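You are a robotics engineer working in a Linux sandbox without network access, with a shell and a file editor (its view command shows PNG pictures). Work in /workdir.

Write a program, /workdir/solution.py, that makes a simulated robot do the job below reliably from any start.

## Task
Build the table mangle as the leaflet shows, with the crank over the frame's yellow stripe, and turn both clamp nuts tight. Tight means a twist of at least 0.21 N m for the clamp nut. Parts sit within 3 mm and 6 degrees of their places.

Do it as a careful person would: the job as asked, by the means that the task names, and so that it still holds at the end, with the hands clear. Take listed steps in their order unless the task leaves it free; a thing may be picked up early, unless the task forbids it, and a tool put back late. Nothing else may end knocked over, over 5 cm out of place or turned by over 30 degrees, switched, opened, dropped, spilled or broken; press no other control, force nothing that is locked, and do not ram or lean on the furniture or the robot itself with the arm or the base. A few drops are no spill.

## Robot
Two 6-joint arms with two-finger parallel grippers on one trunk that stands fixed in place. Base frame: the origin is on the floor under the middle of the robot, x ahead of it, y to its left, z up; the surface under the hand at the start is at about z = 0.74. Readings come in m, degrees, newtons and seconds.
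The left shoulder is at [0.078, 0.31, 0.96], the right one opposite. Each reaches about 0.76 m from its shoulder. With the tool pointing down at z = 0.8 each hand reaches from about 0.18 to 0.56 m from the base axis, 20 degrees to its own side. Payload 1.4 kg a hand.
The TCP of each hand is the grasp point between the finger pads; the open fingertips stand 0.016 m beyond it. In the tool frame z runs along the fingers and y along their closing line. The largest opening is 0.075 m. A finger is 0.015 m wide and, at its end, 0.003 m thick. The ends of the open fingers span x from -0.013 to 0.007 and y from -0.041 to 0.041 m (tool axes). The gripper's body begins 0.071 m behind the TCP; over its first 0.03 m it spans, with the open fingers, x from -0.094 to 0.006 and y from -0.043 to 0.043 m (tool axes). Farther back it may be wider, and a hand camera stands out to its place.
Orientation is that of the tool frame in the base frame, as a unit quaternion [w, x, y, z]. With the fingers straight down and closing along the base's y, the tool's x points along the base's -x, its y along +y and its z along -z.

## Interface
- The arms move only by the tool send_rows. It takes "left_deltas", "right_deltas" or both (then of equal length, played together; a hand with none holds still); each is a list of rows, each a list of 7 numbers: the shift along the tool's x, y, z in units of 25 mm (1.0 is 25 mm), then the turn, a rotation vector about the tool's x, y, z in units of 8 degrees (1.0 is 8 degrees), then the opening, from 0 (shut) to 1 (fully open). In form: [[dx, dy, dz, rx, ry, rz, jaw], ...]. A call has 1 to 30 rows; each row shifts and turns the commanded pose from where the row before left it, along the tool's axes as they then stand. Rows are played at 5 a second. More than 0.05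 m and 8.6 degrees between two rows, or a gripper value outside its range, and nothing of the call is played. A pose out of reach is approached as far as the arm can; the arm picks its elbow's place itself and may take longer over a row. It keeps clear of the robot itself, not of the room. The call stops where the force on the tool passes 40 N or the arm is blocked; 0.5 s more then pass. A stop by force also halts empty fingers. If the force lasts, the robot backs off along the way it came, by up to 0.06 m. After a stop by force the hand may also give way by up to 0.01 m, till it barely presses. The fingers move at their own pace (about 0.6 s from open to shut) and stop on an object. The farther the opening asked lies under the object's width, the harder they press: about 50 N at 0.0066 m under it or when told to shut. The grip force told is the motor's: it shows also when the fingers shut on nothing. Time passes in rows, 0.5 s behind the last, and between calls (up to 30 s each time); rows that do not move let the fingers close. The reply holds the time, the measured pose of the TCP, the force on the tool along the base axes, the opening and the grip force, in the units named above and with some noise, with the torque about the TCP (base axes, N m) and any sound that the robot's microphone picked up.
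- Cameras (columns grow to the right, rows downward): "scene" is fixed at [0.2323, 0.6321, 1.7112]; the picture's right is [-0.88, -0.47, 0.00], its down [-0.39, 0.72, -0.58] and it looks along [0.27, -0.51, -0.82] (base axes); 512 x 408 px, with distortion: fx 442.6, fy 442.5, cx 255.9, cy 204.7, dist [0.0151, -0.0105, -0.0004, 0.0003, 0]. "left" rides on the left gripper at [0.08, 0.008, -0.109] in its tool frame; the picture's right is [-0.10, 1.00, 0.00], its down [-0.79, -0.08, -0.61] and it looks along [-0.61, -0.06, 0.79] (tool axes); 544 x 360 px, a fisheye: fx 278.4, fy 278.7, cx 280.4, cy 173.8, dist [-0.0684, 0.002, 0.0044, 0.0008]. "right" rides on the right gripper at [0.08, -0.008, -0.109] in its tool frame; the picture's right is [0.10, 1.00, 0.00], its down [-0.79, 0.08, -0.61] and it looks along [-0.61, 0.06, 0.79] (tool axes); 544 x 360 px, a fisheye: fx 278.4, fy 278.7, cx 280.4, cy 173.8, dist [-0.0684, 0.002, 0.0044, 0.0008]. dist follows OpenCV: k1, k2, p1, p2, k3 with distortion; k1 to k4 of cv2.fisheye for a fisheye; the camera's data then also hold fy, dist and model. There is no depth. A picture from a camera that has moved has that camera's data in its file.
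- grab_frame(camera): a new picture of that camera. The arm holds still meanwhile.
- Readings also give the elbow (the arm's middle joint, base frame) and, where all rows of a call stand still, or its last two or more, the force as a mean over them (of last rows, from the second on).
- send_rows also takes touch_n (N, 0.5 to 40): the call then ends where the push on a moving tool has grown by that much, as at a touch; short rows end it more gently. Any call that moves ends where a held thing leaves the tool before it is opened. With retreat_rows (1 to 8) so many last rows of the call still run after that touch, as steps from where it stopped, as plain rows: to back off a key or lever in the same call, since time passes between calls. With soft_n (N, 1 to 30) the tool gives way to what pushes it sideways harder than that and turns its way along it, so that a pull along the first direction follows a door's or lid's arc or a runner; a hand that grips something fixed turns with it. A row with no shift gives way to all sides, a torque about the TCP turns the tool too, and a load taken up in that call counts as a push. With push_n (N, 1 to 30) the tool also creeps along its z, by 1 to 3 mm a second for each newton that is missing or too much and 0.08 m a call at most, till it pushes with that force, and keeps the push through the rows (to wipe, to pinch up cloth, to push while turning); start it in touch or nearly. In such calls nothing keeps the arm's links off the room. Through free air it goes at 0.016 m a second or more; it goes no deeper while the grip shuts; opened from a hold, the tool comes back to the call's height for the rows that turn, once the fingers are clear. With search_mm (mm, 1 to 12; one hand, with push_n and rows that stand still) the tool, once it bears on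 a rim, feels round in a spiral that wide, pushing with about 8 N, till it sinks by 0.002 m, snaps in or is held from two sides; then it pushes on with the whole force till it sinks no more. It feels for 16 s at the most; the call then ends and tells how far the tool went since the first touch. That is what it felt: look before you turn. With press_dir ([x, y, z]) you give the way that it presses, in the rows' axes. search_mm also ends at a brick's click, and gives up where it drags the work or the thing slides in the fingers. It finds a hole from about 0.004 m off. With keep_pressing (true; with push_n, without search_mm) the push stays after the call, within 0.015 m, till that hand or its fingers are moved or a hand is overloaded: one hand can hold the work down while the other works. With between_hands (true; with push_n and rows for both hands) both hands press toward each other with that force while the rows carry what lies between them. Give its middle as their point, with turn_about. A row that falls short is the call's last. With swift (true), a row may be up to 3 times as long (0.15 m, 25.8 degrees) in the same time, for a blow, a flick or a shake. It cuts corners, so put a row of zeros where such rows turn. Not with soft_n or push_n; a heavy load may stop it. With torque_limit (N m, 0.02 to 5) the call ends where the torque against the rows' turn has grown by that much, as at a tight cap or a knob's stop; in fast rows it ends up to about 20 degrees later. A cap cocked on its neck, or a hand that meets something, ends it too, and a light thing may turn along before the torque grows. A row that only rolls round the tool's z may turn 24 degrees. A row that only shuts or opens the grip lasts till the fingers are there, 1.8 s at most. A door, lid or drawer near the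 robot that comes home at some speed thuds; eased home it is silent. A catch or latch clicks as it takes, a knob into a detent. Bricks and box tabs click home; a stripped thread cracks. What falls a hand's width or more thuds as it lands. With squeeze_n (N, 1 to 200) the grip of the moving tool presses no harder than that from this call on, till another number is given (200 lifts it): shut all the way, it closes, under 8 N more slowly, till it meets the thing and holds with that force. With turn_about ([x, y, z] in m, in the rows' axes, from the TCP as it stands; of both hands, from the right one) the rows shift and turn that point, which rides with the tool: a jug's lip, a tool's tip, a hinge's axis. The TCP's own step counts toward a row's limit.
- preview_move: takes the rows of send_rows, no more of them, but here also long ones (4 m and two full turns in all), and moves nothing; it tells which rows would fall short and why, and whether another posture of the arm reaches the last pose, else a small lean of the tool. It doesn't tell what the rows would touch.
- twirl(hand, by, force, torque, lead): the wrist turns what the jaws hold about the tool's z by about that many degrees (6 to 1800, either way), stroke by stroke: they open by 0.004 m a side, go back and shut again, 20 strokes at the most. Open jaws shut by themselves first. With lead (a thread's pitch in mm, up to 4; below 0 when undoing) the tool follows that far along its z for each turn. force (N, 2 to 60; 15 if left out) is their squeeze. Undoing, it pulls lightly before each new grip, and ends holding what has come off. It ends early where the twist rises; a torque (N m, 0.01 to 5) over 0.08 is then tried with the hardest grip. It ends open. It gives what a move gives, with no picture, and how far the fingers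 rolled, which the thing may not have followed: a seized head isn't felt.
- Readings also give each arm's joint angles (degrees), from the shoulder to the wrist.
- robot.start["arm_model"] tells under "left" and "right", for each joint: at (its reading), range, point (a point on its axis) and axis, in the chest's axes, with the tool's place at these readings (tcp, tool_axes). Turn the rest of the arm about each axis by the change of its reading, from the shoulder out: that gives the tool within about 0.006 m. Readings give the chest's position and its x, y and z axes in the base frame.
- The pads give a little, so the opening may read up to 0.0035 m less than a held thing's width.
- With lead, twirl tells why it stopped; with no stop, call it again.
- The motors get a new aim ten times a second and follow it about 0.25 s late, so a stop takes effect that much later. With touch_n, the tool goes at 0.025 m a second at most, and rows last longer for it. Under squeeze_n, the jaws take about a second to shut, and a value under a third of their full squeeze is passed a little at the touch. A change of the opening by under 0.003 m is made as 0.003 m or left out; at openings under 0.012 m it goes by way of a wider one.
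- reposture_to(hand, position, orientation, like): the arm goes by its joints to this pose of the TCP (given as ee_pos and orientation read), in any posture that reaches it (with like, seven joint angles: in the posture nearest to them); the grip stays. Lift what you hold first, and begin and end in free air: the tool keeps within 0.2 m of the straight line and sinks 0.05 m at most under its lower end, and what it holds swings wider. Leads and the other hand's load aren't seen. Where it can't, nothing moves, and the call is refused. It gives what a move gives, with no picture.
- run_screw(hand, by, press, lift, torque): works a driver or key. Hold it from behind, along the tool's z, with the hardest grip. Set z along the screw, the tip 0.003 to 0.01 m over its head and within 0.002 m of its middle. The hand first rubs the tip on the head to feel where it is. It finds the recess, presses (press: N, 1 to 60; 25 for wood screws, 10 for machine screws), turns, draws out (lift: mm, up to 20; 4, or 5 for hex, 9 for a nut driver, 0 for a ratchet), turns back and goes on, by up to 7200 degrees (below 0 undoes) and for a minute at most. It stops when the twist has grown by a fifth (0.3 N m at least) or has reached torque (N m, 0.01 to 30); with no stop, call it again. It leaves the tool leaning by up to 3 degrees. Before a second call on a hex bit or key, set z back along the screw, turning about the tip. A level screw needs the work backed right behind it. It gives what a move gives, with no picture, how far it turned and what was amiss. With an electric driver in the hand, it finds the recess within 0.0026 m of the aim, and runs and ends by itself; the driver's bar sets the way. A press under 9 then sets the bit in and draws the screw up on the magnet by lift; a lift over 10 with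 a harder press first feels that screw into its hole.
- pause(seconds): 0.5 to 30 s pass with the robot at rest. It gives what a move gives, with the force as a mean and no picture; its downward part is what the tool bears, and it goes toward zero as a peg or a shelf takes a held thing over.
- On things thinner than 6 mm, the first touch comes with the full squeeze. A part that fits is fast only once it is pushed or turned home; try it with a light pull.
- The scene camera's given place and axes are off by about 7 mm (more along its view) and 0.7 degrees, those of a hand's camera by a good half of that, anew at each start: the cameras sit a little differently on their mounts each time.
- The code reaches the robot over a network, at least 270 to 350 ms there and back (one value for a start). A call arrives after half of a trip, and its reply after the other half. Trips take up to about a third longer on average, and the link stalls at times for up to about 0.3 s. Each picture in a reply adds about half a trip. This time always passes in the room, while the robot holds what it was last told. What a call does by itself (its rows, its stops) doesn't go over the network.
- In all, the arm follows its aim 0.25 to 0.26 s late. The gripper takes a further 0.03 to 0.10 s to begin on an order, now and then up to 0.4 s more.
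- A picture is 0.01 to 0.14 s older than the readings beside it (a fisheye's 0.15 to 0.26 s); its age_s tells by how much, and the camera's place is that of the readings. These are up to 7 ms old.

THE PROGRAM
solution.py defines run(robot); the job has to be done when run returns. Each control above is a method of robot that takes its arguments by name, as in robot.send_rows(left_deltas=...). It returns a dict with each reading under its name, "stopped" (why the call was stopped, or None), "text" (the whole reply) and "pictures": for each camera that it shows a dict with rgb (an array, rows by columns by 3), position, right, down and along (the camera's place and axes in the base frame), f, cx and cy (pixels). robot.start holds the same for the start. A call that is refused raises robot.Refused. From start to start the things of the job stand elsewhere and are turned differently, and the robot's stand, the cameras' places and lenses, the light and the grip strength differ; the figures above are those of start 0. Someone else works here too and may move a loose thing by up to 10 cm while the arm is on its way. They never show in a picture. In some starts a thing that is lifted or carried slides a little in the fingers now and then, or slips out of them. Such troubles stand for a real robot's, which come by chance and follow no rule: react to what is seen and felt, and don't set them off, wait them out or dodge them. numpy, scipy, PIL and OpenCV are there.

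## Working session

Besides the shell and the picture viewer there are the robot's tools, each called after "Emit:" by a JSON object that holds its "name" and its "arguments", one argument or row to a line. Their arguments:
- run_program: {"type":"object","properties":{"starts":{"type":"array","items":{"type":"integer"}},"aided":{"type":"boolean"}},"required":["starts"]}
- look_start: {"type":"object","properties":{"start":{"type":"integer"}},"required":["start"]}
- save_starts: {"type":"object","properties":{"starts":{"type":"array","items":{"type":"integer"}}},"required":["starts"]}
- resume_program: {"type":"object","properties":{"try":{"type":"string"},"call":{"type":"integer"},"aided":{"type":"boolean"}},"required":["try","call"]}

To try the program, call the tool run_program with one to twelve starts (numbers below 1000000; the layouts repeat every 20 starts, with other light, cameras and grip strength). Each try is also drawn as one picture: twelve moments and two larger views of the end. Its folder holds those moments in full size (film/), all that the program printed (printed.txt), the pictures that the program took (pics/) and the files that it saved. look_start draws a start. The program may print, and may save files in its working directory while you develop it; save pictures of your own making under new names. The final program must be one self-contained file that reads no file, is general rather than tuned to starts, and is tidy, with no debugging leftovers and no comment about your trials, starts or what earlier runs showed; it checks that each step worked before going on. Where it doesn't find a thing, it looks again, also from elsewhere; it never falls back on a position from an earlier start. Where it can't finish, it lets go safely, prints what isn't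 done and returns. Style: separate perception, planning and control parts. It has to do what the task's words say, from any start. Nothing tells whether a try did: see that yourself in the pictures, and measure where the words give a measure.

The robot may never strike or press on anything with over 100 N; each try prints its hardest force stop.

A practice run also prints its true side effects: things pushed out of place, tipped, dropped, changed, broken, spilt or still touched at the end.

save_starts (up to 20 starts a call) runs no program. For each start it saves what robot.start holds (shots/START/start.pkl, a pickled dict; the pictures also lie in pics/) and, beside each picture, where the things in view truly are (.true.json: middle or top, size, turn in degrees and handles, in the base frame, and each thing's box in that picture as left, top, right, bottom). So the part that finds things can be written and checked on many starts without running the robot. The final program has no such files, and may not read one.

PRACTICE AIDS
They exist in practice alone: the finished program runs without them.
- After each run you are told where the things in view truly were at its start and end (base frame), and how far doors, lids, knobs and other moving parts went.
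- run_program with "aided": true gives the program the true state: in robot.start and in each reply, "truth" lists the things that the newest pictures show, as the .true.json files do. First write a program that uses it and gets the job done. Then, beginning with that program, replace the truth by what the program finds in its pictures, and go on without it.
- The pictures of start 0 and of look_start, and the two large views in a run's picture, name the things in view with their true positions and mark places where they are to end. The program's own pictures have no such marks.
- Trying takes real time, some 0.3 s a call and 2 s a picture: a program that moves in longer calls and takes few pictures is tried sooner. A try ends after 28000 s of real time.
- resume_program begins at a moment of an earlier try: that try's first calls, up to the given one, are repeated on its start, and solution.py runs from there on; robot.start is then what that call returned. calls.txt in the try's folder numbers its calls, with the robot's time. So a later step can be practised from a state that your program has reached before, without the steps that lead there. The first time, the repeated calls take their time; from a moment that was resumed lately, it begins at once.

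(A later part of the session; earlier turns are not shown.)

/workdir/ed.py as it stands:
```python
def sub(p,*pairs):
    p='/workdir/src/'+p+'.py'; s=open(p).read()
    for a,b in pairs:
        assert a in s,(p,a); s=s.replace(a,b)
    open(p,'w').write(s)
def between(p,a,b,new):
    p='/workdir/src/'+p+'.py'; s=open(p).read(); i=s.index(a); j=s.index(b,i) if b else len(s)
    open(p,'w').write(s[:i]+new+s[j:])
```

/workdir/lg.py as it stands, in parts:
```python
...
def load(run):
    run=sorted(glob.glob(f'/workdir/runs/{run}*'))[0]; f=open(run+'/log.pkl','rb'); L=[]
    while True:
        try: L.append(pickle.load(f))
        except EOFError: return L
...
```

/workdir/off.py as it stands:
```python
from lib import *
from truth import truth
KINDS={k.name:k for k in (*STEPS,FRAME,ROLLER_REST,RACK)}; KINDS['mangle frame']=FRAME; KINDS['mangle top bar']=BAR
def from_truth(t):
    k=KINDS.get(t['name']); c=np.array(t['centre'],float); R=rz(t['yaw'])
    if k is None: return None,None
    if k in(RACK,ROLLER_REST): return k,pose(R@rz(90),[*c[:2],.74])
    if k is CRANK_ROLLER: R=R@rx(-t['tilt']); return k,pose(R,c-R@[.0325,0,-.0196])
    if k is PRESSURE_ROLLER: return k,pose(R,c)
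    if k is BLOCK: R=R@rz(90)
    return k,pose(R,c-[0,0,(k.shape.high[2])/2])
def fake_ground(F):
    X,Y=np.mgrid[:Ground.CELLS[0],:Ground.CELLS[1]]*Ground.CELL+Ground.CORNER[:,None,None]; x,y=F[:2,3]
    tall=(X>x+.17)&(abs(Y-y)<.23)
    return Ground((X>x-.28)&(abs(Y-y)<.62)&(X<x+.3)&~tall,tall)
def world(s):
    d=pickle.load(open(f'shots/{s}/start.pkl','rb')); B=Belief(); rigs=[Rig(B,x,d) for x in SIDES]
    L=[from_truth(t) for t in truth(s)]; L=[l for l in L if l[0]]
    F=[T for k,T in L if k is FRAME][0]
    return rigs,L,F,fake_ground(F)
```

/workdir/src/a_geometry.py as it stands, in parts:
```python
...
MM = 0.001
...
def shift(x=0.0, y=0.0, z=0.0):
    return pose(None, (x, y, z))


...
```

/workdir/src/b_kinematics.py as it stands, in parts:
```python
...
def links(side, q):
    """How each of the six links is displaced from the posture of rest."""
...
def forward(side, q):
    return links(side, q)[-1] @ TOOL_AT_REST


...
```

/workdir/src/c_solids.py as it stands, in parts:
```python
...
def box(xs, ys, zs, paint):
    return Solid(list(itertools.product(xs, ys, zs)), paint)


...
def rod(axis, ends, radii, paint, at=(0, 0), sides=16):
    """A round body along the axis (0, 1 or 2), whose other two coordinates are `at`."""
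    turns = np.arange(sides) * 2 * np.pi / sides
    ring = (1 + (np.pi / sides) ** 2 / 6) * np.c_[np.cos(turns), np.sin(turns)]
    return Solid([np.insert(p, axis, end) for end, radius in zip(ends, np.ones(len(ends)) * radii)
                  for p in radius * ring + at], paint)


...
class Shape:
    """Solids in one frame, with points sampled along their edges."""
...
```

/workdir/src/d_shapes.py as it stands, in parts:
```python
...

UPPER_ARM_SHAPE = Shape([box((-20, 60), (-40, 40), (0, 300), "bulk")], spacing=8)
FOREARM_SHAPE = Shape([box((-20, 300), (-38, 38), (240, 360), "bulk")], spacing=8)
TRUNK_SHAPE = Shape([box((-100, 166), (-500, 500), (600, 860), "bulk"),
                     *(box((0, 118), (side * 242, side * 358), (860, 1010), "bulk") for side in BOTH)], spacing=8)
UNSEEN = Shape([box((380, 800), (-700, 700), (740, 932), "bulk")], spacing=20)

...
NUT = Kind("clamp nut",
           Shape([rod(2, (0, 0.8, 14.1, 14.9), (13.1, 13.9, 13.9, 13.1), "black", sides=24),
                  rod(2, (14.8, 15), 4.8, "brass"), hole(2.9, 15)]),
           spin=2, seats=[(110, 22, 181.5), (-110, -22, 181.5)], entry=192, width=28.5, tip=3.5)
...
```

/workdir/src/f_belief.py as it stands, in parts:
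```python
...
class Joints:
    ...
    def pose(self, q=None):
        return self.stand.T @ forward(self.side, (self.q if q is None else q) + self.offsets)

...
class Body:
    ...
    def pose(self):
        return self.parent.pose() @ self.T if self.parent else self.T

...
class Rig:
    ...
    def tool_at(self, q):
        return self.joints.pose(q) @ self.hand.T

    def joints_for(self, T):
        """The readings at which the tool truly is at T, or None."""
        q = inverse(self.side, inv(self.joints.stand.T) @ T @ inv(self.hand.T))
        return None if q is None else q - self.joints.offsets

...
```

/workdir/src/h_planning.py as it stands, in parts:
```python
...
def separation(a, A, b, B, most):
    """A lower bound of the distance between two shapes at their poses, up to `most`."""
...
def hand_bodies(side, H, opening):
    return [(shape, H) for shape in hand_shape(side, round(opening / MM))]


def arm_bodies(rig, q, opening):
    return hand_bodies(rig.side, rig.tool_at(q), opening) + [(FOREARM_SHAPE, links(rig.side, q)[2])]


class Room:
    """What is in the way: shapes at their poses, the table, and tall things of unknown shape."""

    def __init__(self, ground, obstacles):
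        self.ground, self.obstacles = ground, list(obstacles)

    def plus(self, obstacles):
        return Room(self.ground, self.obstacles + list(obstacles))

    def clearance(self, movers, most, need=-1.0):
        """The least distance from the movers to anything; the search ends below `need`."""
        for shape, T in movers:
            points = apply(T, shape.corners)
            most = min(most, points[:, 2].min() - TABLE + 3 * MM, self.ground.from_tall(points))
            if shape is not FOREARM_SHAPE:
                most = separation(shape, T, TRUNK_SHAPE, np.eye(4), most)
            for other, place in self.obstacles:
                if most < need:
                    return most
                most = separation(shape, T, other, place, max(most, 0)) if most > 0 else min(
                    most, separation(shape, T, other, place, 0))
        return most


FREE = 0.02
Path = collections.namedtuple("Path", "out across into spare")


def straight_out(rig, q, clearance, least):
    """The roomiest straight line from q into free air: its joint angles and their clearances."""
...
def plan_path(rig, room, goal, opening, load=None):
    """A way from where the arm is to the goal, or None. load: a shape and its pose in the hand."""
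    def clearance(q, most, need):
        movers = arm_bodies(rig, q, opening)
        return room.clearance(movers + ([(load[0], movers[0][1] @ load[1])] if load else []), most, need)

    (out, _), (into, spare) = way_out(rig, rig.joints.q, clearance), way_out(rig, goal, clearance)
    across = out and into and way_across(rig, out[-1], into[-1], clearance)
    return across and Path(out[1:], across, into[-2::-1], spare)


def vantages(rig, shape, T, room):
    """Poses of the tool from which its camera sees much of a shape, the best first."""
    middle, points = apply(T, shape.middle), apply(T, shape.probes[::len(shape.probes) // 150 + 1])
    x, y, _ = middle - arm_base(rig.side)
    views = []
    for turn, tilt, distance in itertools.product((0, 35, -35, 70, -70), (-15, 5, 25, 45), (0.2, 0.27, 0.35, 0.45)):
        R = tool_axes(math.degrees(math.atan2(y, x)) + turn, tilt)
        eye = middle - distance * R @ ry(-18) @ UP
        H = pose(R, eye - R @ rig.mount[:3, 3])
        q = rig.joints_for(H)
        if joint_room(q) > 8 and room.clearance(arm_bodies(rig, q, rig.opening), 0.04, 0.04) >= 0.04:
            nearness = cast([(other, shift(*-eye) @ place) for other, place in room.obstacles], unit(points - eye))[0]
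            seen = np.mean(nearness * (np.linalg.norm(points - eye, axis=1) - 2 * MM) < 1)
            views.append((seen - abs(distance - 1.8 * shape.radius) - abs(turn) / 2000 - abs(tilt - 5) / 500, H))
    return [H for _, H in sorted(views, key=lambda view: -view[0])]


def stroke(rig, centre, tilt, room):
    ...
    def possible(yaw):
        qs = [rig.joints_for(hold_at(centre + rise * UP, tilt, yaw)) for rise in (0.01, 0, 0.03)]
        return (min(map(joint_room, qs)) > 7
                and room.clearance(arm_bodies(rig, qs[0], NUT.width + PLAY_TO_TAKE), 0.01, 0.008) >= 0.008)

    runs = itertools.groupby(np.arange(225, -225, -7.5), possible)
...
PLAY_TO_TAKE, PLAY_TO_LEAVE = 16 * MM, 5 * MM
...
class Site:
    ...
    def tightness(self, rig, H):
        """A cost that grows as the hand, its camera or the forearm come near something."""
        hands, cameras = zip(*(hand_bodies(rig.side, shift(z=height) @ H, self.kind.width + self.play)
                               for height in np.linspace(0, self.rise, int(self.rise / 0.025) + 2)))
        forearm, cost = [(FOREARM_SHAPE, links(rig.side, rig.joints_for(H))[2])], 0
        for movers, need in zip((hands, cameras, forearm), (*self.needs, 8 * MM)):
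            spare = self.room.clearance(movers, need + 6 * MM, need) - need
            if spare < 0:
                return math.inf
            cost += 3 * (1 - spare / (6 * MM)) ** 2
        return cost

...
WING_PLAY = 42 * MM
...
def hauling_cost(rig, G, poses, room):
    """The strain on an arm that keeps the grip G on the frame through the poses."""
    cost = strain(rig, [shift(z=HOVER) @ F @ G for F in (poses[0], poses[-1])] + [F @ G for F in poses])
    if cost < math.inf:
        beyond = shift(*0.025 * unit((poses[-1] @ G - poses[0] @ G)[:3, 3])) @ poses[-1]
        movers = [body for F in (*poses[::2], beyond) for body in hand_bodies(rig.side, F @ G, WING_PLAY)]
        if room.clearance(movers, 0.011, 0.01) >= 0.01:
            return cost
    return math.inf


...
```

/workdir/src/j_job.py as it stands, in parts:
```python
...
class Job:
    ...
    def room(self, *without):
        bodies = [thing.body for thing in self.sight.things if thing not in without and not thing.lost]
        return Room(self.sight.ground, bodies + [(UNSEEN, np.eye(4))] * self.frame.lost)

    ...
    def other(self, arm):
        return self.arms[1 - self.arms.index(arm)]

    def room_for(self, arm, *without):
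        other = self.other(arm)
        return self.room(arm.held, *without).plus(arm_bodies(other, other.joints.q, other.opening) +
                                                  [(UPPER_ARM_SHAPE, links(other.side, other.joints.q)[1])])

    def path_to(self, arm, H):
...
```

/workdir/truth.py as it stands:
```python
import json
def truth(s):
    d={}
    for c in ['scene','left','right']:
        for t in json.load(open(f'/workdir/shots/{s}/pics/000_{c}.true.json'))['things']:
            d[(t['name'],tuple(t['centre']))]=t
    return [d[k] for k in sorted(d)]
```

```bash
cd /workdir && cat src/z_dev.py && cat rp.py && cat ed.py && cat src/a_geometry.py | head -120
```

```text
# ====== DEV HOOKS ======
import pickle, time, traceback, os, sys
np.set_printoptions(precision=1, suppress=True, linewidth=200)
KINDS = {k.name: k for k in (*STEPS, FRAME, ROLLER_REST, RACK)}; KINDS['mangle frame'] = FRAME; KINDS['mangle top bar'] = BAR
G = globals()

def from_truth(t):
    k = KINDS.get(t['name']); c = np.array(t['centre'], float); R = rz(t['yaw'])
    if k is None: return None, None
    if k in (RACK, ROLLER_REST): return k, pose(R @ rz(90), [*c[:2], .74])
    if k is CRANK_ROLLER: R = R @ rx(-t['tilt']); return k, pose(R, c - R @ [.0325, 0, -.0196])
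    if k is PRESSURE_ROLLER: return k, pose(R, c)
    if k is BLOCK: R = R @ rz(90)
    return k, pose(R, c - [0, 0, (k.shape.high[2]) / 2])

class Tap:
    def __init__(s, robot):
        s.robot, s.start, s.Refused, s.n = robot, robot.start, robot.Refused, 0
        s.out = open('log.pkl', 'wb') if CFG.get('log', 1) else None
        s.truth = robot.start.get('truth'); s.time = robot.start.get('time', 0); s.dump(('start', {}, robot.start))
    def dump(s, x):
        if s.out: pickle.dump(x, s.out); s.out.flush()
    def __getattr__(s, name):
        def call(**kw):
            rep = getattr(s.robot, name)(**kw); s.n += 1
            s.dump((name, kw, rep if name == 'grab_frame' else {k: v for k, v in rep.items() if k != 'pictures'}))
            s.time = rep.get('time', s.time)
            if rep.get('truth'): s.truth = rep['truth']
            if rep.get('stopped'): say('STOPPED' if 'torque_limit' not in kw else 'stopped', rep['stopped'])
            if name != 'grab_frame':
                extra = [l for l in rep['text'].split('\n') if not l.startswith(('left_', 'right_', 'time', 'chest', 'truth')) and 'joints allow' not in l and l.strip()]
                if extra: say('TEXT', ' | '.join(extra)[:300])
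            return rep
        return call

TAP = None
DEVLOG = open('dev.txt', 'w')
def say(*a):
    print(f'[{TAP.n} {TAP.time:.0f}s]', *a, flush=True, file=DEVLOG)
    if a[0] in ('SETBACK', 'STOPPED', 'end, cpu', 'NOTE'): print(f'[{TAP.n} {TAP.time:.0f}s]', *[str(x)[:90] for x in a], flush=True)

class Saver(pickle.Pickler):
    def persistent_id(s, o):
        if isinstance(o, Tap): return 'TAP'
        if isinstance(o, Kind): return 'K' + o.name
        if isinstance(o, type) and G.get(o.__name__) is o and o.__module__ == Job.__module__: return 'C' + o.__name__
class Loader(pickle.Unpickler):
    def persistent_load(s, k): return TAP if k == 'TAP' else KINDS[k[1:]] if k[0] == 'K' else G[k[1:]]

def checkpoint(job, why):
    job.drive.reply = {k: v for k, v in job.drive.reply.items() if k != 'pictures'}
    if CFG.get('log', 1):
        with open(f'ck{TAP.n}.pkl', 'wb') as f: Saver(f).dump(job)
    say('=====', why)

def hook(cls, name):
    def deco(fn):
        orig = getattr(cls, name)
        setattr(cls, name, lambda *a, **k: fn(orig, *a, **k))
    return deco

def nm(x): return x.kind.name if isinstance(x, Thing) else x.side if isinstance(x, Rig) else x.name if isinstance(x, Kind) else f'{x.rig.side} {holds(x.site.kind).__len__() and x.site.kind.styles[x.hold // (1 if x.site.kind.reversible else 2)]} cost {x.cost:.1f}' if isinstance(x, Transfer) else ''
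def mm(x): return np.asarray(x) * ([1e3] * 3 + [57.3] * 3)[:len(x)]

def overlay(pic, shape, T, others, path):
    p = pic.project(apply(T, shape.corners)); lo = np.clip(p.min(0) - 25, 0, pic.size - 40).astype(int); hi = np.clip(p.max(0) + 25, lo + 40, pic.size).astype(int)
    s = float(np.clip(640 / (hi - lo).max(), 1, 5))
    im = (255 * (pic.rgb[lo[1]:hi[1], lo[0]:hi[0]] / 255) ** .8).astype('u1'); im = cv2.resize(im, None, fx=s, fy=s, interpolation=cv2.INTER_CUBIC)
    o = Outline(pic, shape, T, others, every=3)
    for q, c in zip(o.pixels - lo, o.crease): cv2.circle(im, tuple(np.round(((q + .5) * s - .5) * 16).astype(int).tolist()), 13, (0, 255, 255) if c else (255, 0, 255), -1, cv2.LINE_AA, 4)
    cv2.imwrite(path, im[..., ::-1], [cv2.IMWRITE_JPEG_QUALITY, 92])

LASTFIT = []
@hook(Fit, '__init__')
def _(orig, self, *a, **k):
    orig(self, *a, **k); LASTFIT.append(self)

QUIET = [False]
@hook(Sight, 'spot')
def _(orig, self, picture, thing, *a, **k):
    LASTFIT.clear(); ok = orig(self, picture, thing, *a, **k)
    if QUIET[0] or (thing is self.frame and (LASTFIT[0].count < 50 or ok and len(LASTFIT) == 1 and LASTFIT[0].surprise < 3 and not CFG.get('verbose'))): return ok
    txt = ' / '.join(f'sc {f.score:.2f} n {f.count:.0f} su {f.surprise:.1f}' + (f' mo {mm(f.motion)}' if f.surprise > 3 or f is not LASTFIT[0] and f.score > LASTFIT[0].score + .05 else '') for f in LASTFIT)
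    err = ''
    if TAP.truth and thing.kind is not CRANK_ROLLER:
        c = apply(thing.pose(), thing.kind.shape.middle); d = [c - t['centre'] for t in TAP.truth if KINDS.get(t['name']) is thing.kind]
        e = [apply(self.frame.pose(), [0, 0, .096]) - t['centre'] for t in TAP.truth if KINDS.get(t['name']) is FRAME]
        if thing is self.frame: d = e
        if d: err = f'err {mm(min(d, key=np.linalg.norm))}' + (f' fr {mm(e[0])}' if e else '')
    say('  spot', picture.rig.side[0], thing.kind.name, bool(ok), txt, err)
    if CFG.get('log', 1): overlay(picture, thing.kind.shape, thing.seen_from(picture.rig.camera)[0], self.others(picture, thing), f'o{TAP.n:03d}_{thing.kind.name.split()[-1]}.jpg')
    return ok

def traced(name, ck=False):
    @hook(Job, name)
    def _(orig, self, *a, **k):
        what = ' '.join([name, *filter(None, map(nm, a))])
        checkpoint(self, what) if ck else say(what)
        return orig(self, *a, **k)
for name in ('place_frame', 'fit_part', 'pull', 'carry', 'tighten'):
    if hasattr(Job, name): traced(name, True)
for name in ('survey', 'close_ups', 'check_frame', 'put_aside', 'take', 'set_down', 'insert', 'lay_in', 'look_around', 'let_go', 'haul', 'turn_to'): traced(name)

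@hook(Job, 'offset_from_seat')
def _(orig, self, part):
    r = orig(self, part); T = inv(self.frame.pose()) @ part.pose()
    say('  offset', mm(r), 'ends', *mm(apply(T, ends_of(part.kind)) - apply(seated(part.kind, T, part.seat), ends_of(part.kind)))[:2] if 0 else (apply(T, ends_of(part.kind)) - apply(seated(part.kind, T, part.seat), ends_of(part.kind))) * 1e3)
    return r

RUBS=[]
@hook(Job, 'rub')
def _(orig, self, arm, top, radii, settle=False):
    orig(self, arm, top, radii, settle); p = apply(arm.held.T, ends_of(arm.held.kind))
    m = (apply(arm.hand.pose(), p) - apply(top, p)) * 1e3
    say('  home' if settle else '  rub', *(m[:1] if arm.held.kind.small else m))

@hook(Job, 'rest_on')
def _(orig, self, arm, top):
    orig(self, arm, top); p = apply(arm.held.T, ends_of(arm.held.kind)); m = (apply(arm.hand.pose(), p) - apply(top, p)) * 1e3
    say('  rest', *(m[:1] if arm.held.kind.small else m))

def true_in_frame(kind):
    f = [t for t in TAP.truth or [] if KINDS.get(t['name']) is FRAME]
    return f and [(mm(apply(inv(from_truth(f[0])[1]), t['centre'])), round(wrap(t['yaw'] - f[0]['yaw'], 180)), t['tilt']) for t in TAP.truth if KINDS.get(t['name']) is kind and np.linalg.norm(np.subtract(t['centre'], f[0]['centre'])) < .17]

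@hook(Job, 'lean_on')
def _(orig, self, arm, H, force):
    r = orig(self, arm, H, force); say('  lean', mm(apply(inv(self.frame.pose()), apply(arm.held.pose(), [0, 0, .01]))), true_in_frame(PAN)); return r

@hook(Job, 'fit_part')
def _(orig, self, part):
    orig(self, part); say('DONE', part.kind.name, *(true_in_frame(part.kind) or []))

@hook(Job, 'slide_down')
def _(orig, self, arm, H):
    r = orig(self, arm, H); p = apply(arm.held.T, ends_of(arm.held.kind))
    if not r: say('  slide_down', r, *(apply(arm.hand.pose(), p) - apply(H, p)) * 1e3)
    return r

@hook(Drive, 'twist')
def _(orig, self, arm):
    r = orig(self, arm); say('  twist', r, 'yaw %.1f' % heading(arm.hand.pose() @ pose(DOWN)), 'gap %.1f' % (arm.opening * 1e3)); return r

@hook(Job, 'see_nut')
def _(orig, self, arm, nut):
    orig(self, arm, nut); say('  nut', nut.T[:3, 3] * 1e3, [(t['centre'][2], t['yaw']) for t in TAP.truth or [] if t['name'] == 'clamp nut'])

@hook(Drive, 'set_jaws')
def _(orig, self, openings, **k):
    orig(self, openings, **k)
    if abs(next(iter(openings.values())) - NUT.width - PLAY_TO_TAKE) > 1e-6: say('  jaws', *[f'{a.side} {a.opening * 1e3:.1f} F {self.reply[a.side + "_grip_force"]}' for a in openings])

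@hook(Drive, 'align')
def _(orig, self, arm, H, points, *a, **k):
    n = TAP.n; r = orig(self, arm, H, points, *a, **k)
    if TAP.n > n: say('  align', TAP.n - n, 'calls, miss', *(apply(arm.hand.pose(), points) - apply(H, points)) * 1e3)
    return r

@hook(Setback, '__init__')
def _(orig, self, *a): orig(self, *a); say('SETBACK', *a)

def truth_list():
    seen = {}
    for t in TRUTHS: seen[t['name'], tuple(np.round(t['centre'], 2))] = t
    L = []
    for t in seen.values():
        k, T = from_truth(t)
        if k and not any(k is k2 and gap(T, T2)[0] < .015 for k2, T2, _ in L): L.append((k, T, t))
    return L

def stock_error(th, L):
    c = [(T, t) for k, T, t in L if k is th.kind]
    if th.lost or not c: return 'LOST' if th.lost else '?'
    T, t = min(c, key=lambda c: gap(c[0], th.pose())[0]); P = th.pose()
    d = apply(P, th.kind.shape.middle) - t['centre'] if th.kind is not CRANK_ROLLER else P[:3, 3] - T[:3, 3]
    a = 0 if th.kind.spin == 2 else wrap(heading(P) - heading(T), 180 if th.kind.reversible else 360)
    return f'{np.linalg.norm(d[:2]) * 1e3:.0f},{d[2] * 1e3:.0f}' + (f',{a:.0f}°' if abs(a) > 2.5 else '') + (f' roll {gap(T, P)[1]:.0f}' if th.kind is CRANK_ROLLER and gap(T, P)[1] > 8 else '') + (' BAD' if np.linalg.norm(d) > .007 or abs(a) > 8 else '')

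TRIALS = []
@hook(Sight, 'candidates')
def _(orig, self, thing, *a):
    r = orig(self, thing, *a); TRIALS[:] = [t[:2] for t in r]; return r

@hook(Sight, 'find')
def _(orig, self, thing, views):
    TRIALS.clear(); ret = orig(self, thing, views)
    rivals = [r for r, T in TRIALS if thing.lost or gap(T, thing.T)[0] > .01 or not thing.kind.reversible and gap(T, thing.T)[1] > 60]
    thing.note = f'{0 if thing.lost else TRIALS[0][0]:.2f}/' + ','.join(f'{r:.2f}' for r in sorted(rivals)[::-1][:len(thing.kind.seats) or 1])
    if CFG.get('list') == thing.kind.name: print([(round(r, 2), *np.round(T[:3, 3] * 1e3).tolist(), round(heading(T))) for r, T in TRIALS])
    thing.note += '?' * len(ret); return ret

@hook(Sight, 'take_stock')
def _(orig, self, pictures):
    QUIET[0] = True; lost = [t for t in self.things if t.lost]; ret = orig(self, pictures); QUIET[0] = False
    L = truth_list()
    self.report = [f'{t.kind.name.split()[0][:5]} {getattr(t, "note", "")} {stock_error(t, L)}' for t in lost]
    say('stock', ' | '.join(self.report))
    if any('BAD' in r or 'LOST' in r for r in self.report): say('NOTE', *[r for r in self.report if 'BAD' in r or 'LOST' in r])
    return ret

@hook(Job, 'overview')
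def _(orig, self):
    TRUTHS.clear(); return orig(self)

Sight.parts_of = lambda s, k: [t for t in s.things if t.kind is k]
TRUTHS = []
@hook(Sight, 'look')
def _(orig, self, *a, **k):
    p = orig(self, *a, **k)
    if k.get('fingers'): TRUTHS.extend(TAP.truth or [])
    return p

FINAL_RUN = run
def run(robot):
    global TAP
    TAP = Tap(robot); TRUTHS.extend(TAP.truth or [])
    try:
        if CFG.get('ck'):
            job = Loader(open(CFG['ck'], 'rb')).load(); TAP.n = int(CFG['ck'].split('ck')[-1][:-4]); job.drive.reply = robot.start
        else:
            job = Job(TAP)
        exec(CFG['do'], G, dict(job=job, robot=TAP))
        job.stand_clear()
        say('NOTE', 'fitted', sum(t.parent is job.frame for t in job.sight.things), 'tight', sum(t.tight for t in job.sight.things))
    except Exception:
        print("\n".join(f"{f.name}:{f.lineno} {f.line[:90]}" for f in traceback.extract_tb(sys.exc_info()[2])[2:] if f.name not in ("_", "<lambda>"))[-700:], repr(sys.exc_info()[1])[:300])
    say('end, cpu', round(time.process_time()))
from lg import *
import os
CFG=dict(log=0); _cwd=os.getcwd(); os.chdir('/tmp'); exec(open('/workdir/src/z_dev.py').read()); os.chdir(_cwd)
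class End(Exception): pass
class Fake:
    Refused=End
    def __init__(s,L,i): s.L,s.i,s.start=L,i,L[i][2]
    def __getattr__(s,name):
        def call(**kw):
            s.i+=1
            if s.i>=len(s.L) or s.L[s.i][0]!=name or s.i>s.stop: raise End
            return s.L[s.i][2]
        return call
def ckpt(run,n):
    return Loader(open(sorted(glob.glob(f'/workdir/runs/{run}*'))[0]+f'/ck{n}.pkl','rb')).load()
def replay(run,n,do,stop=10**9,first=0,L=None):
    """first: call number at which the run's log begins"""
    global TAP
    L=L or load(run); fake=Fake(L,n-first); fake.stop=stop-first
    TAP=Tap(fake); TAP.n=n; job=ckpt(run,n)
    try: do(job)
    except End: pass
    return job
def sub(p,*pairs):
    p='/workdir/src/'+p+'.py'; s=open(p).read()
    for a,b in pairs:
        assert a in s,(p,a); s=s.replace(a,b)
    open(p,'w').write(s)
def between(p,a,b,new):
    p='/workdir/src/'+p+'.py'; s=open(p).read(); i=s.index(a); j=s.index(b,i) if b else len(s)
    open(p,'w').write(s[:i]+new+s[j:])
"""Builds the table mangle: drip pan, rollers, blocks, springs, boards, top bar and nuts.

Lengths are in metres and poses are 4 x 4 matrices; the shapes of the parts are in millimetres.
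"""
import collections
import contextlib
import functools
import itertools
import math

import cv2
import numpy as np
from scipy.ndimage import gaussian_filter1d
from scipy.sparse.csgraph import dijkstra
from scipy.spatial import ConvexHull
from scipy.spatial.transform import Rotation

MM = 0.001
UP = np.array([0.0, 0.0, 1.0])


# ======================================================================================
# Geometry
# ======================================================================================

def rot(vector):
    return cv2.Rodrigues(np.asarray(vector, float))[0]


def rotvec(R):
    sine = np.array([R[2, 1] - R[1, 2], R[0, 2] - R[2, 0], R[1, 0] - R[0, 1]]) / 2
    size, cosine = math.sqrt(sine @ sine), (np.trace(R) - 1) / 2
    if cosine < -0.99:
        return Rotation.from_matrix(R).as_rotvec()
    return sine * math.atan2(size, cosine) / max(size, 1e-12)


def rx(degrees):
    return rot([np.radians(degrees), 0, 0])


def ry(degrees):
    return rot([0, np.radians(degrees), 0])


def rz(degrees):
    return rot([0, 0, np.radians(degrees)])


def pose(R=None, p=(0, 0, 0)):
    T = np.eye(4)
    if R is not None:
        T[:3, :3] = R
    T[:3, 3] = p
    return T


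def shift(x=0.0, y=0.0, z=0.0):
    return pose(None, (x, y, z))


def inv(T):
    return pose(T[:3, :3].T, -T[:3, :3].T @ T[:3, 3])


def apply(T, points):
    return np.asarray(points) @ T[:3, :3].T + T[:3, 3]


def screw(x):
    """The pose after a small steady motion with velocity x[:3] and turn x[3:]."""
    half = rot(x[3:] / 2)
    return pose(half @ half, half @ x[:3])


def unscrew(T):
    turn = rotvec(T[:3, :3])
    return np.r_[rot(-turn / 2) @ T[:3, 3], turn]


def adjoint(T):
    """Takes such motions from the frame T to the frame that T is given in."""
    A = np.zeros((6, 6))
    A[:3, :3] = A[3:, 3:] = T[:3, :3]
    A[:3, 3:] = np.cross(T[:3, 3], T[:3, :3].T).T
    return A


def spread(millimetres, degrees):
    """The covariance of a pose, from one or three deviations each of place and turn."""
    return np.diag(np.r_[np.ones(3) * millimetres * MM, np.ones(3) * np.radians(degrees)] ** 2)


def blend(A, B, share):
    turn = rotvec(A[:3, :3].T @ B[:3, :3])
    return pose(A[:3, :3] @ rot(turn * share), A[:3, 3] + share * (B[:3, 3] - A[:3, 3]))


def gap(A, B):
    """Distance and angle (degrees) between two poses."""
    turn = rotvec(A[:3, :3].T @ B[:3, :3])
    return np.linalg.norm(A[:3, 3] - B[:3, 3]), np.degrees(np.linalg.norm(turn))


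def heading(T):
    return np.degrees(np.arctan2(T[1, 0], T[0, 0]))


def wrap(degrees, period=360.0):
    return (degrees + period / 2) % period - period / 2


def unit(v):
    return v / np.maximum(np.linalg.norm(v, axis=-1, keepdims=True), 1e-12)
```

```bash
cd /workdir && cat s7.py && cat s6.py && cat lg.py && cat p2.py && ls runs | tail -40 | tr '\n' ' ' && df -h . | tail -1
```

```text
import glob,pickle,numpy as np
for d in sorted(glob.glob('runs/03[245]_*')):
    f=open(d+'/log.pkl','rb'); n=-1; ev=[]; held={}; T=0
    while 1:
        try: name,kw,r=pickle.load(f)
        except EOFError: break
        n+=1
        if name!='send_rows': continue
        for s in('left','right'):
            if s+'_deltas' in kw:
                shut=kw[s+'_deltas'][-1][6]==0
                if shut and s in held and (r[s+'_grip_force']<.5*held[s][1] or abs(r[s+'_finger_gap']-held[s][0])>.002): ev.append(f"{n}@{r['time']:.0f}s w{held[s][0]*1e3:.0f}>{r[s+'_finger_gap']*1e3:.0f} F{r[s+'_grip_force']:.0f} +{r['time']-held[s][2]:.0f}s"); held[s]=(r[s+'_finger_gap'],0,r['time'])
                if shut and s not in held: held[s]=(r[s+'_finger_gap'],r[s+'_grip_force'],r['time'])
                if not shut: held.pop(s,0)
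    print(d[5:],n,'; '.join(ev)[:330])
import glob,re,collections
C=collections.Counter(); out=[]
for f in sorted(glob.glob('runs/03[45]_*/dev.txt')):
    held=False; ctx=''
    for l in open(f):
        m=re.match(r'\[(\d+) \d+s\] +(\S+) (.*)',l)
        if not m: continue
        n,w,rest=m.groups()
        if w in('take','insert','lay_in','set_down','let_go','look_around','=====','put_aside'): ctx=w
        if w=='jaws' and ctx=='take': ctx='lift'
        if w=='jaws' and ctx=='lay_in': ctx='let_go'
        if w=='spot' and ' frame ' not in rest[:10]:
            mm=re.match(r'(\w) (.*?) (True|False) (.*)',rest); kind=mm[2]; C[ctx,mm[3]]+=1
            if mm[3]=='False' and 'start28' not in f: out.append(f'{f[5:16]} {n} {ctx} {mm[1]} {kind} '+re.sub(r' +',' ',re.sub(r' mo \[.*?\]| fr \[.*','',mm[4]))[:100])
print(sorted(C.items())); print('\n'.join(out[:45]))
from lib import *
def load(run):
    run=sorted(glob.glob(f'/workdir/runs/{run}*'))[0]; f=open(run+'/log.pkl','rb'); L=[]
    while True:
        try: L.append(pickle.load(f))
        except EOFError: return L
def brief(L,a,b,sides=('left','right')):
    for i in range(a,min(b,len(L))):
        name,kw,r=L[i]
        if name=='grab_frame': print(i,'pic',kw['camera']); continue
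        o={k:v for k,v in kw.items() if 'deltas' not in k}
        print(i,name[:4],[len(kw.get(s+'_deltas',[])) for s in SIDES],o or '',f"{r['time']:.0f}s",*[f"{s[0]} {(np.array(r[s+'_ee_pos'])*1e3).round(1)} F{np.array(r[s+'_ft_force']).round(0)} M{np.array(r[s+'_wrist_torque'])} g{r[s+'_finger_gap']*1e3:.1f}" for s in sides if s+'_deltas' in kw],r['stopped'] or '')
def mont(run,names,cols=3,out='v/a.png'):
    run=sorted(glob.glob(f'/workdir/runs/{run}*'))[0]
    fs=[f for n in names for f in sorted(glob.glob(f'{run}/o{n}*'))]
    montage([np.array(Image.open(f)) for f in fs],cols,out,labels=[f.split('/')[-1] for f in fs])
def raw(L,idx,cols=2,s=1.3,out='v/a.png',gamma=.8):
    montage([(255*(np.array(list(L[i][2]['pictures'].values())[0]['rgb'])/255.)**gamma).astype('u1') for i in idx],cols,out,s,labels=idx)
def orders(L,side,a,b,T0):
    """nominal commanded pose after each call a..b-1 from T0"""
    out={}
    T=T0.copy()
    for i in range(a,b):
        for r in L[i][1].get(side+'_deltas',[]): T=T@pose(rot(np.radians(np.array(r[3:6])*8)),np.array(r[:3])*.025)
        out[i]=T.copy()
    return out
from off import *
import sys
class R: pass
class Off(Job):
    def __init__(s,st):
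        r=R(); r.start=pickle.load(open(f'shots/{st}/start.pkl','rb')); super().__init__(r); s.log=[]
        for k,T in (from_truth(t) for t in truth(st)):
            if k: t=s.sight.add(k,T,np.zeros((6,6))); s.sight.frame=t if k is FRAME else s.sight.frame
        s.sight.ground=fake_ground(s.frame.T)
        def move(arm,qs,settle=False): arm.joints.q=qs[-1]; arm.opening=arm.jaw; s.rows+=len(qs)
        s.drive.move=move; s.rows=0
    def take(s,part,t):
        arm,H=t.rig,t.take; arm.hold=t.hold; part.tried.append(0)
        s.withdraw(s.other(arm)); arm.jaw=part.kind.width+PLAY_TO_TAKE; s.travel(arm,shift(z=HOVER)@H); part.put(arm.hand,inv(H)@part.pose(),0); arm.held=part; arm.jaw=arm.opening=part.kind.width
        s.log.append(arm.side[0]+':'+part.kind.name.split()[-1 if 'roller' not in part.kind.name else 0][:4]+f'{np.degrees(np.arccos(min(1,-H[2,2]))):.0f}')
    def set_down(s,arm,t):
        s.travel(arm,shift(z=HOVER)@t.leave); p=arm.held; p.put(None,t.leave@p.T,0); arm.held=None; s.log[-1]+='>T'
    def insert(s,arm,t):
        s.travel(arm,shift(z=t.site.rise)@t.leave); p=arm.held; p.put(s.frame,seated(p.kind,inv(s.frame.T)@t.leave@p.T,p.seat),0); arm.held=None; s.log[-1]+=f'({t.cost:.0f})'
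    lay_in=insert
    def tighten(s,nut): nut.tight=True
    def pull(s,p):
        for arm in s.arms: s.withdraw(arm)
        for arm,G in p.grips.items(): arm.jaw=WING_PLAY; s.travel(arm,shift(z=HOVER)@s.frame.pose()@G)
        s.frame.T=p.poses[-1]
        for arm,G in p.grips.items(): arm.joints.q=arm.aim(shift(z=HOVER)@s.frame.pose()@G)
        s.log.append(f'PULL{len(p.grips)}{s.frame.T[:2,3]}{heading(s.frame.T):.0f}')
for st in (map(int,sys.argv[1:]) if __name__=="__main__" else ()):
    j=Off(st); t0=time.time()
    try:
        while j.next_step(): pass
        res='ok'
    except Setback as e: res='FAIL '+str(e)
    print(st,res,f'{time.time()-t0:.0f}s',j.rows,' '.join(j.log),flush=True)
024_start5 025_start0 025_start5 025_start8 026_start0 026_start1 026_start2 026_start5 026_start6 026_start7 027_start5 028_start5 029_start5 030_start5 031_start5 032_start0 032_start1 032_start10 032_start2 032_start3 032_start4 032_start6 032_start7 032_start8 032_start9 033_start5 034_start11 034_start13 034_start15 034_start17 034_start2 034_start7 035_start15 035_start18 035_start19 035_start21 035_start23 035_start28 035_start29 035_start31 /dev/vda        252G  6.4G   75G   8% /
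```

```bash
cd /workdir && python s7.py 2>&1 | cut -c1-260; cat off.py | head -30; cat lib.py | head -30
```

```text
032_start0 690 
032_start1 270 
032_start10 908 342@1063s w43>44 F0 +2s; 343@1064s w44>0 F12 +1s
032_start2 237 
032_start3 409 330@998s w43>11 F0 +4s; 331@1000s w11>0 F36 +2s
032_start4 724 
032_start6 224 204@588s w54>31 F0 +280s; 205@590s w31>0 F2 +2s
032_start7 414 148@417s w53>61 F24 +18s
032_start8 340 
032_start9 619 127@375s w53>58 F23 +19s; 600@1853s w28>0 F26 +6s
034_start11 139 
034_start13 686 583@1685s w28>7 F0 +3s; 584@1687s w7>0 F2 +2s
034_start15 819 
034_start17 359 
034_start2 710 
034_start7 625 
035_start15 519 
035_start18 288 144@412s w53>44 F0 +19s; 145@414s w44>7 F0 +2s
035_start19 247 
035_start21 707 
035_start23 365 331@962s w0>0 F0 +2s
035_start28 203 
035_start29 627 
035_start31 605 560@1623s w28>26 F17 +8s; 582@1692s w26>24 F58 +4s; 584@1695s w24>2 F0 +2s
from lib import *
from truth import truth
KINDS={k.name:k for k in (*STEPS,FRAME,ROLLER_REST,RACK)}; KINDS['mangle frame']=FRAME; KINDS['mangle top bar']=BAR
def from_truth(t):
    k=KINDS.get(t['name']); c=np.array(t['centre'],float); R=rz(t['yaw'])
    if k is None: return None,None
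    if k in(RACK,ROLLER_REST): return k,pose(R@rz(90),[*c[:2],.74])
    if k is CRANK_ROLLER: R=R@rx(-t['tilt']); return k,pose(R,c-R@[.0325,0,-.0196])
    if k is PRESSURE_ROLLER: return k,pose(R,c)
    if k is BLOCK: R=R@rz(90)
    return k,pose(R,c-[0,0,(k.shape.high[2])/2])
def fake_ground(F):
    X,Y=np.mgrid[:Ground.CELLS[0],:Ground.CELLS[1]]*Ground.CELL+Ground.CORNER[:,None,None]; x,y=F[:2,3]
    tall=(X>x+.17)&(abs(Y-y)<.23)
    return Ground((X>x-.28)&(abs(Y-y)<.62)&(X<x+.3)&~tall,tall)
def world(s):
    d=pickle.load(open(f'shots/{s}/start.pkl','rb')); B=Belief(); rigs=[Rig(B,x,d) for x in SIDES]
    L=[from_truth(t) for t in truth(s)]; L=[l for l in L if l[0]]
    F=[T for k,T in L if k is FRAME][0]
    return rigs,L,F,fake_ground(F)
import pickle,time,sys,glob
for f in sorted(glob.glob('/workdir/src/[a-w]*_*.py'))+['/workdir/src/x_params.py']: exec(compile(open(f).read(),f,'exec'))
from picl import *
np.set_printoptions(precision=2,suppress=True,linewidth=170)
def draw(pic,items,s=3,box=None,gamma=.8,others=(),r=12):
    im=(255*(pic.rgb/255)**gamma).astype(np.uint8)
    im=cv2.resize(im,None,fx=s,fy=s,interpolation=cv2.INTER_CUBIC)
    for k,(shape,T) in enumerate(items):
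        o=Outline(pic,shape,T,[x for j,x in enumerate(items) if j!=k]+list(others),every=2)
        for p,c in zip(o.pixels,o.crease): cv2.circle(im,tuple(np.round(((p+.5)*s-.5)*16).astype(int).tolist()),r,(0,255,255) if c else (255,0,255),-1,cv2.LINE_AA,4)
    if box is not None:
        box=np.maximum(np.array(box,int),0); im=im[box[1]*s:box[3]*s,box[0]*s:box[2]*s]
    return im
def around(pic,shape,T,m=10):
    p=pic.project(apply(T,shape.corners)); return np.r_[p.min(0)-m,p.max(0)+m]
def tcp(rd,side):
    q=rd[side+'_orientation']; return pose(Rotation.from_quat([*q[1:],q[0]]).as_matrix(),rd[side+'_ee_pos'])
import inspect
from scipy.spatial import cKDTree
def sample_index(shape):
    rows=[]; base=0
    for s in shape.solids:
        for a,b,_,_ in s.edges:
            L=np.linalg.norm(b-a)
            if L>0.5*MM:
                n=int(np.ceil(L/(1.5*MM))); ia=base+np.argmin(np.linalg.norm(s.points-a,axis=1)); ib=base+np.argmin(np.linalg.norm(s.points-b,axis=1))
                rows+=[(ia,ib,(k+.5)/n) for k in range(n)]
        base+=len(s.points)
    return np.array(rows)
def refine(fn,views,free,iters=4,par=None,reach=3,slack=0.8,crease=None,pw=.3):
```

```bash
cd /workdir && python - <<'E'
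from ed import *
sub('d_shapes',
('''UPPER_ARM_SHAPE = Shape([box((-20, 60), (-40, 40), (0, 300), "bulk")], spacing=8)
FOREARM_SHAPE = Shape([box((-20, 300), (-38, 38), (240, 360), "bulk")], spacing=8)
''','''UPPER_ARM_SHAPE = Shape([box((-20, 60), (-40, 40), (0, 300), "bulk")], spacing=8)
FOREARM_SHAPE = Shape([box((-20, 300), (-38, 38), (240, 360), "bulk")], spacing=8)
WRIST_SHAPE = Shape([rod(0, (235, 355), 31, "bulk", (0, 250), sides=8), box((265, 350), (-30, 30), (250, 300), "bulk")],
                    spacing=8)
'''))
between('h_planning','def arm_bodies','class Room','''def link_bodies(rig, q):
    chain = rig.joints.stand.T @ links(rig.side, q + rig.joints.offsets)
    return list(zip((UPPER_ARM_SHAPE, FOREARM_SHAPE, WRIST_SHAPE), chain[1:]))


def off_trunk(rig, q, opening, most):
    """How far the hand keeps from the trunk as the robot reckons it, which is by the readings."""
    return min(separation(*body, TRUNK_SHAPE, np.eye(4), most + 4 * MM) - 4 * MM
               for body in hand_bodies(rig.side, forward(rig.side, q), opening))


''')
sub('h_planning',
('''                    most, separation(shape, T, other, place, 0))
        return most
''','''                    most, separation(shape, T, other, place, 0))
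        return most

    def round_arm(self, rig, q, opening, most, need=-1.0, load=None):
        """The clearance of an arm at these joint angles. load: a shape and its pose in the hand."""
        H = rig.tool_at(q)
        movers = hand_bodies(rig.side, H, opening) + link_bodies(rig, q)[1:] + ([(load[0], H @ load[1])] if load else [])
        return min(self.clearance(movers, most, need), off_trunk(rig, q, opening, most))
'''),
('''    """A way from where the arm is to the goal, or None. load: a shape and its pose in the hand."""
    def clearance(q, most, need):
        movers = arm_bodies(rig, q, opening)
        return room.clearance(movers + ([(load[0], movers[0][1] @ load[1])] if load else []), most, need)
''','''    """A way from where the arm is to the goal, or None."""
    def clearance(q, most, need):
        return room.round_arm(rig, q, opening, most, need, load)
'''),
('room.clearance(arm_bodies(rig, q, rig.opening), 0.04, 0.04) >= 0.04','room.round_arm(rig, q, rig.opening, 0.04, 0.04) >= 0.04'),
('''        return (min(map(joint_room, qs)) > 7
                and room.clearance(arm_bodies(rig, qs[0], NUT.width + PLAY_TO_TAKE), 0.01, 0.008) >= 0.008)
''','''        return min(map(joint_room, qs)) > 7 and room.round_arm(rig, qs[0], NUT.width + PLAY_TO_TAKE, 0.01, 0.008) >= 0.008
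'''),
('''        """A cost that grows as the hand, its camera or the forearm come near something."""
        hands, cameras = zip(*(hand_bodies(rig.side, shift(z=height) @ H, self.kind.width + self.play)
                               for height in np.linspace(0, self.rise, int(self.rise / 0.025) + 2)))
        forearm, cost = [(FOREARM_SHAPE, links(rig.side, rig.joints_for(H))[2])], 0
        for movers, need in zip((hands, cameras, forearm), (*self.needs, 8 * MM)):
''','''        """A cost that grows as the hand, its camera or the arm come near something."""
        q, opening, cost = rig.joints_for(H), self.kind.width + self.play, 0
        if off_trunk(rig, q, opening, 4 * MM) < 3 * MM:
            return math.inf
        hands, cameras = zip(*(hand_bodies(rig.side, shift(z=height) @ H, opening)
                               for height in np.linspace(0, self.rise, int(self.rise / 0.025) + 2)))
        for movers, need in zip((hands, cameras, link_bodies(rig, q)[1:]), (*self.needs, 6 * MM)):
'''),
('''        movers = [body for F in (*poses[::2], beyond) for body in hand_bodies(rig.side, F @ G, WING_PLAY)]
        if room.clearance(movers, 0.011, 0.01) >= 0.01:
            return cost
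''','''        qs = [rig.joints_for(F @ G) for F in (beyond, *poses[::2])]
        if all(q is not None and room.round_arm(rig, q, WING_PLAY, 0.011, 0.01) >= 0.01 for q in qs):
            return cost
'''))
sub('j_job',
('''        return self.room(arm.held, *without).plus(arm_bodies(other, other.joints.q, other.opening) +
                                                  [(UPPER_ARM_SHAPE, links(other.side, other.joints.q)[1])])
''','''        bodies = hand_bodies(other.side, other.hand.pose(), other.opening) + link_bodies(other, other.joints.q)
        return self.room(arm.held, *without).plus(bodies)
'''))
E
grep -n "arm_bodies" src/*.py; grep -n "STOPPED\|SETBACK\|=====\|haul\|TEXT" runs/035_start15/dev.txt | cut -c1-190 | head -70
```

```text
18:[39 109s] ===== place_frame
19:[39 109s] ===== carry bearing block left (15, 0, 0) cost 1.0
29:[53 153s] ===== carry clamp nut left (15, 0, 0) cost 0.8
33:[58 175s] TEXT the left forearm leant on something, up to 6 N
34:[59 179s] TEXT the left forearm leant on something, up to 7 N
35:[60 184s] TEXT the left forearm leant on something, up to 9 N
37:[60 184s] SETBACK the fingers didn't get round a clamp nut
38:[60 184s] ===== place_frame
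39:[60 184s] ===== carry clamp nut right (15, 0, 0) cost 0.8
41:[61 193s] TEXT the left forearm leant on something, up to 5 N
55:[78 238s] ===== pull
57:[84 261s] haul
58:[85 268s] STOPPED stopped in row 24 (right hand): the arm was blocked; the commanded pose is now the measured one
59:[85 268s] TEXT stops so far: 1 | stopped in row 24 (right hand): the arm was blocked; the commanded pose is now the measured one
60:[86 269s] TEXT stops so far: 1
61:[87 271s] TEXT stops so far: 1
63:[88 273s] TEXT stops so far: 1
66:[90 280s] TEXT stops so far: 1
68:[91 283s] TEXT stops so far: 1
70:[92 283s] ===== pull
71:[93 288s] TEXT stops so far: 1
72:[94 295s] TEXT stops so far: 1
73:[95 298s] TEXT stops so far: 1
75:[97 304s] TEXT stops so far: 1
76:[98 306s] TEXT stops so far: 1
78:[98 306s] haul
79:[99 311s] TEXT stops so far: 1
80:[100 313s] TEXT stops so far: 1
81:[101 315s] TEXT stops so far: 1
83:[102 316s] TEXT stops so far: 1
85:[104 322s] TEXT stops so far: 1
87:[105 326s] TEXT stops so far: 1
89:[106 326s] ===== pull
90:[107 330s] TEXT stops so far: 1
91:[108 338s] TEXT stops so far: 1
92:[109 339s] TEXT stops so far: 1
93:[111 345s] TEXT stops so far: 1
94:[112 352s] TEXT stops so far: 1
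95:[113 354s] TEXT stops so far: 1
97:[115 361s] TEXT stops so far: 1
98:[116 362s] TEXT stops so far: 1
100:[116 362s] haul
101:[117 370s] STOPPED stopped in row 30 (left hand): the arm was blocked; the commanded pose is now the measured one
102:[117 370s] TEXT stops so far: 2 | stopped in row 30 (left hand): the arm was blocked; the commanded pose is now the measured one
103:[118 372s] TEXT stops so far: 2
104:[119 373s] TEXT stops so far: 2
106:[120 375s] TEXT stops so far: 2
107:[121 376s] TEXT stops so far: 2
110:[124 383s] TEXT stops so far: 2
112:[125 386s] TEXT stops so far: 2
114:[126 386s] ===== pull
115:[127 391s] TEXT stops so far: 2
116:[128 398s] TEXT stops so far: 2
117:[130 404s] TEXT stops so far: 2
118:[131 411s] TEXT stops so far: 2
119:[132 413s] TEXT stops so far: 2
121:[134 419s] TEXT stops so far: 2
122:[135 421s] TEXT stops so far: 2
124:[135 421s] haul
125:[136 425s] STOPPED stopped in row 14 (left hand): the arm was blocked; the commanded pose is now the measured one
126:[136 425s] TEXT stops so far: 3 | stopped in row 14 (left hand): the arm was blocked; the commanded pose is now the measured one
127:[137 427s] TEXT stops so far: 3
128:[138 429s] TEXT stops so far: 3
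130:[139 430s] TEXT stops so far: 3
131:[140 432s] TEXT stops so far: 3
134:[143 438s] TEXT stops so far: 3
136:[144 441s] TEXT stops so far: 3
138:[145 441s] ===== fit_part drip pan
140:[146 450s] TEXT stops so far: 3
141:[147 452s] TEXT stops so far: 3
```

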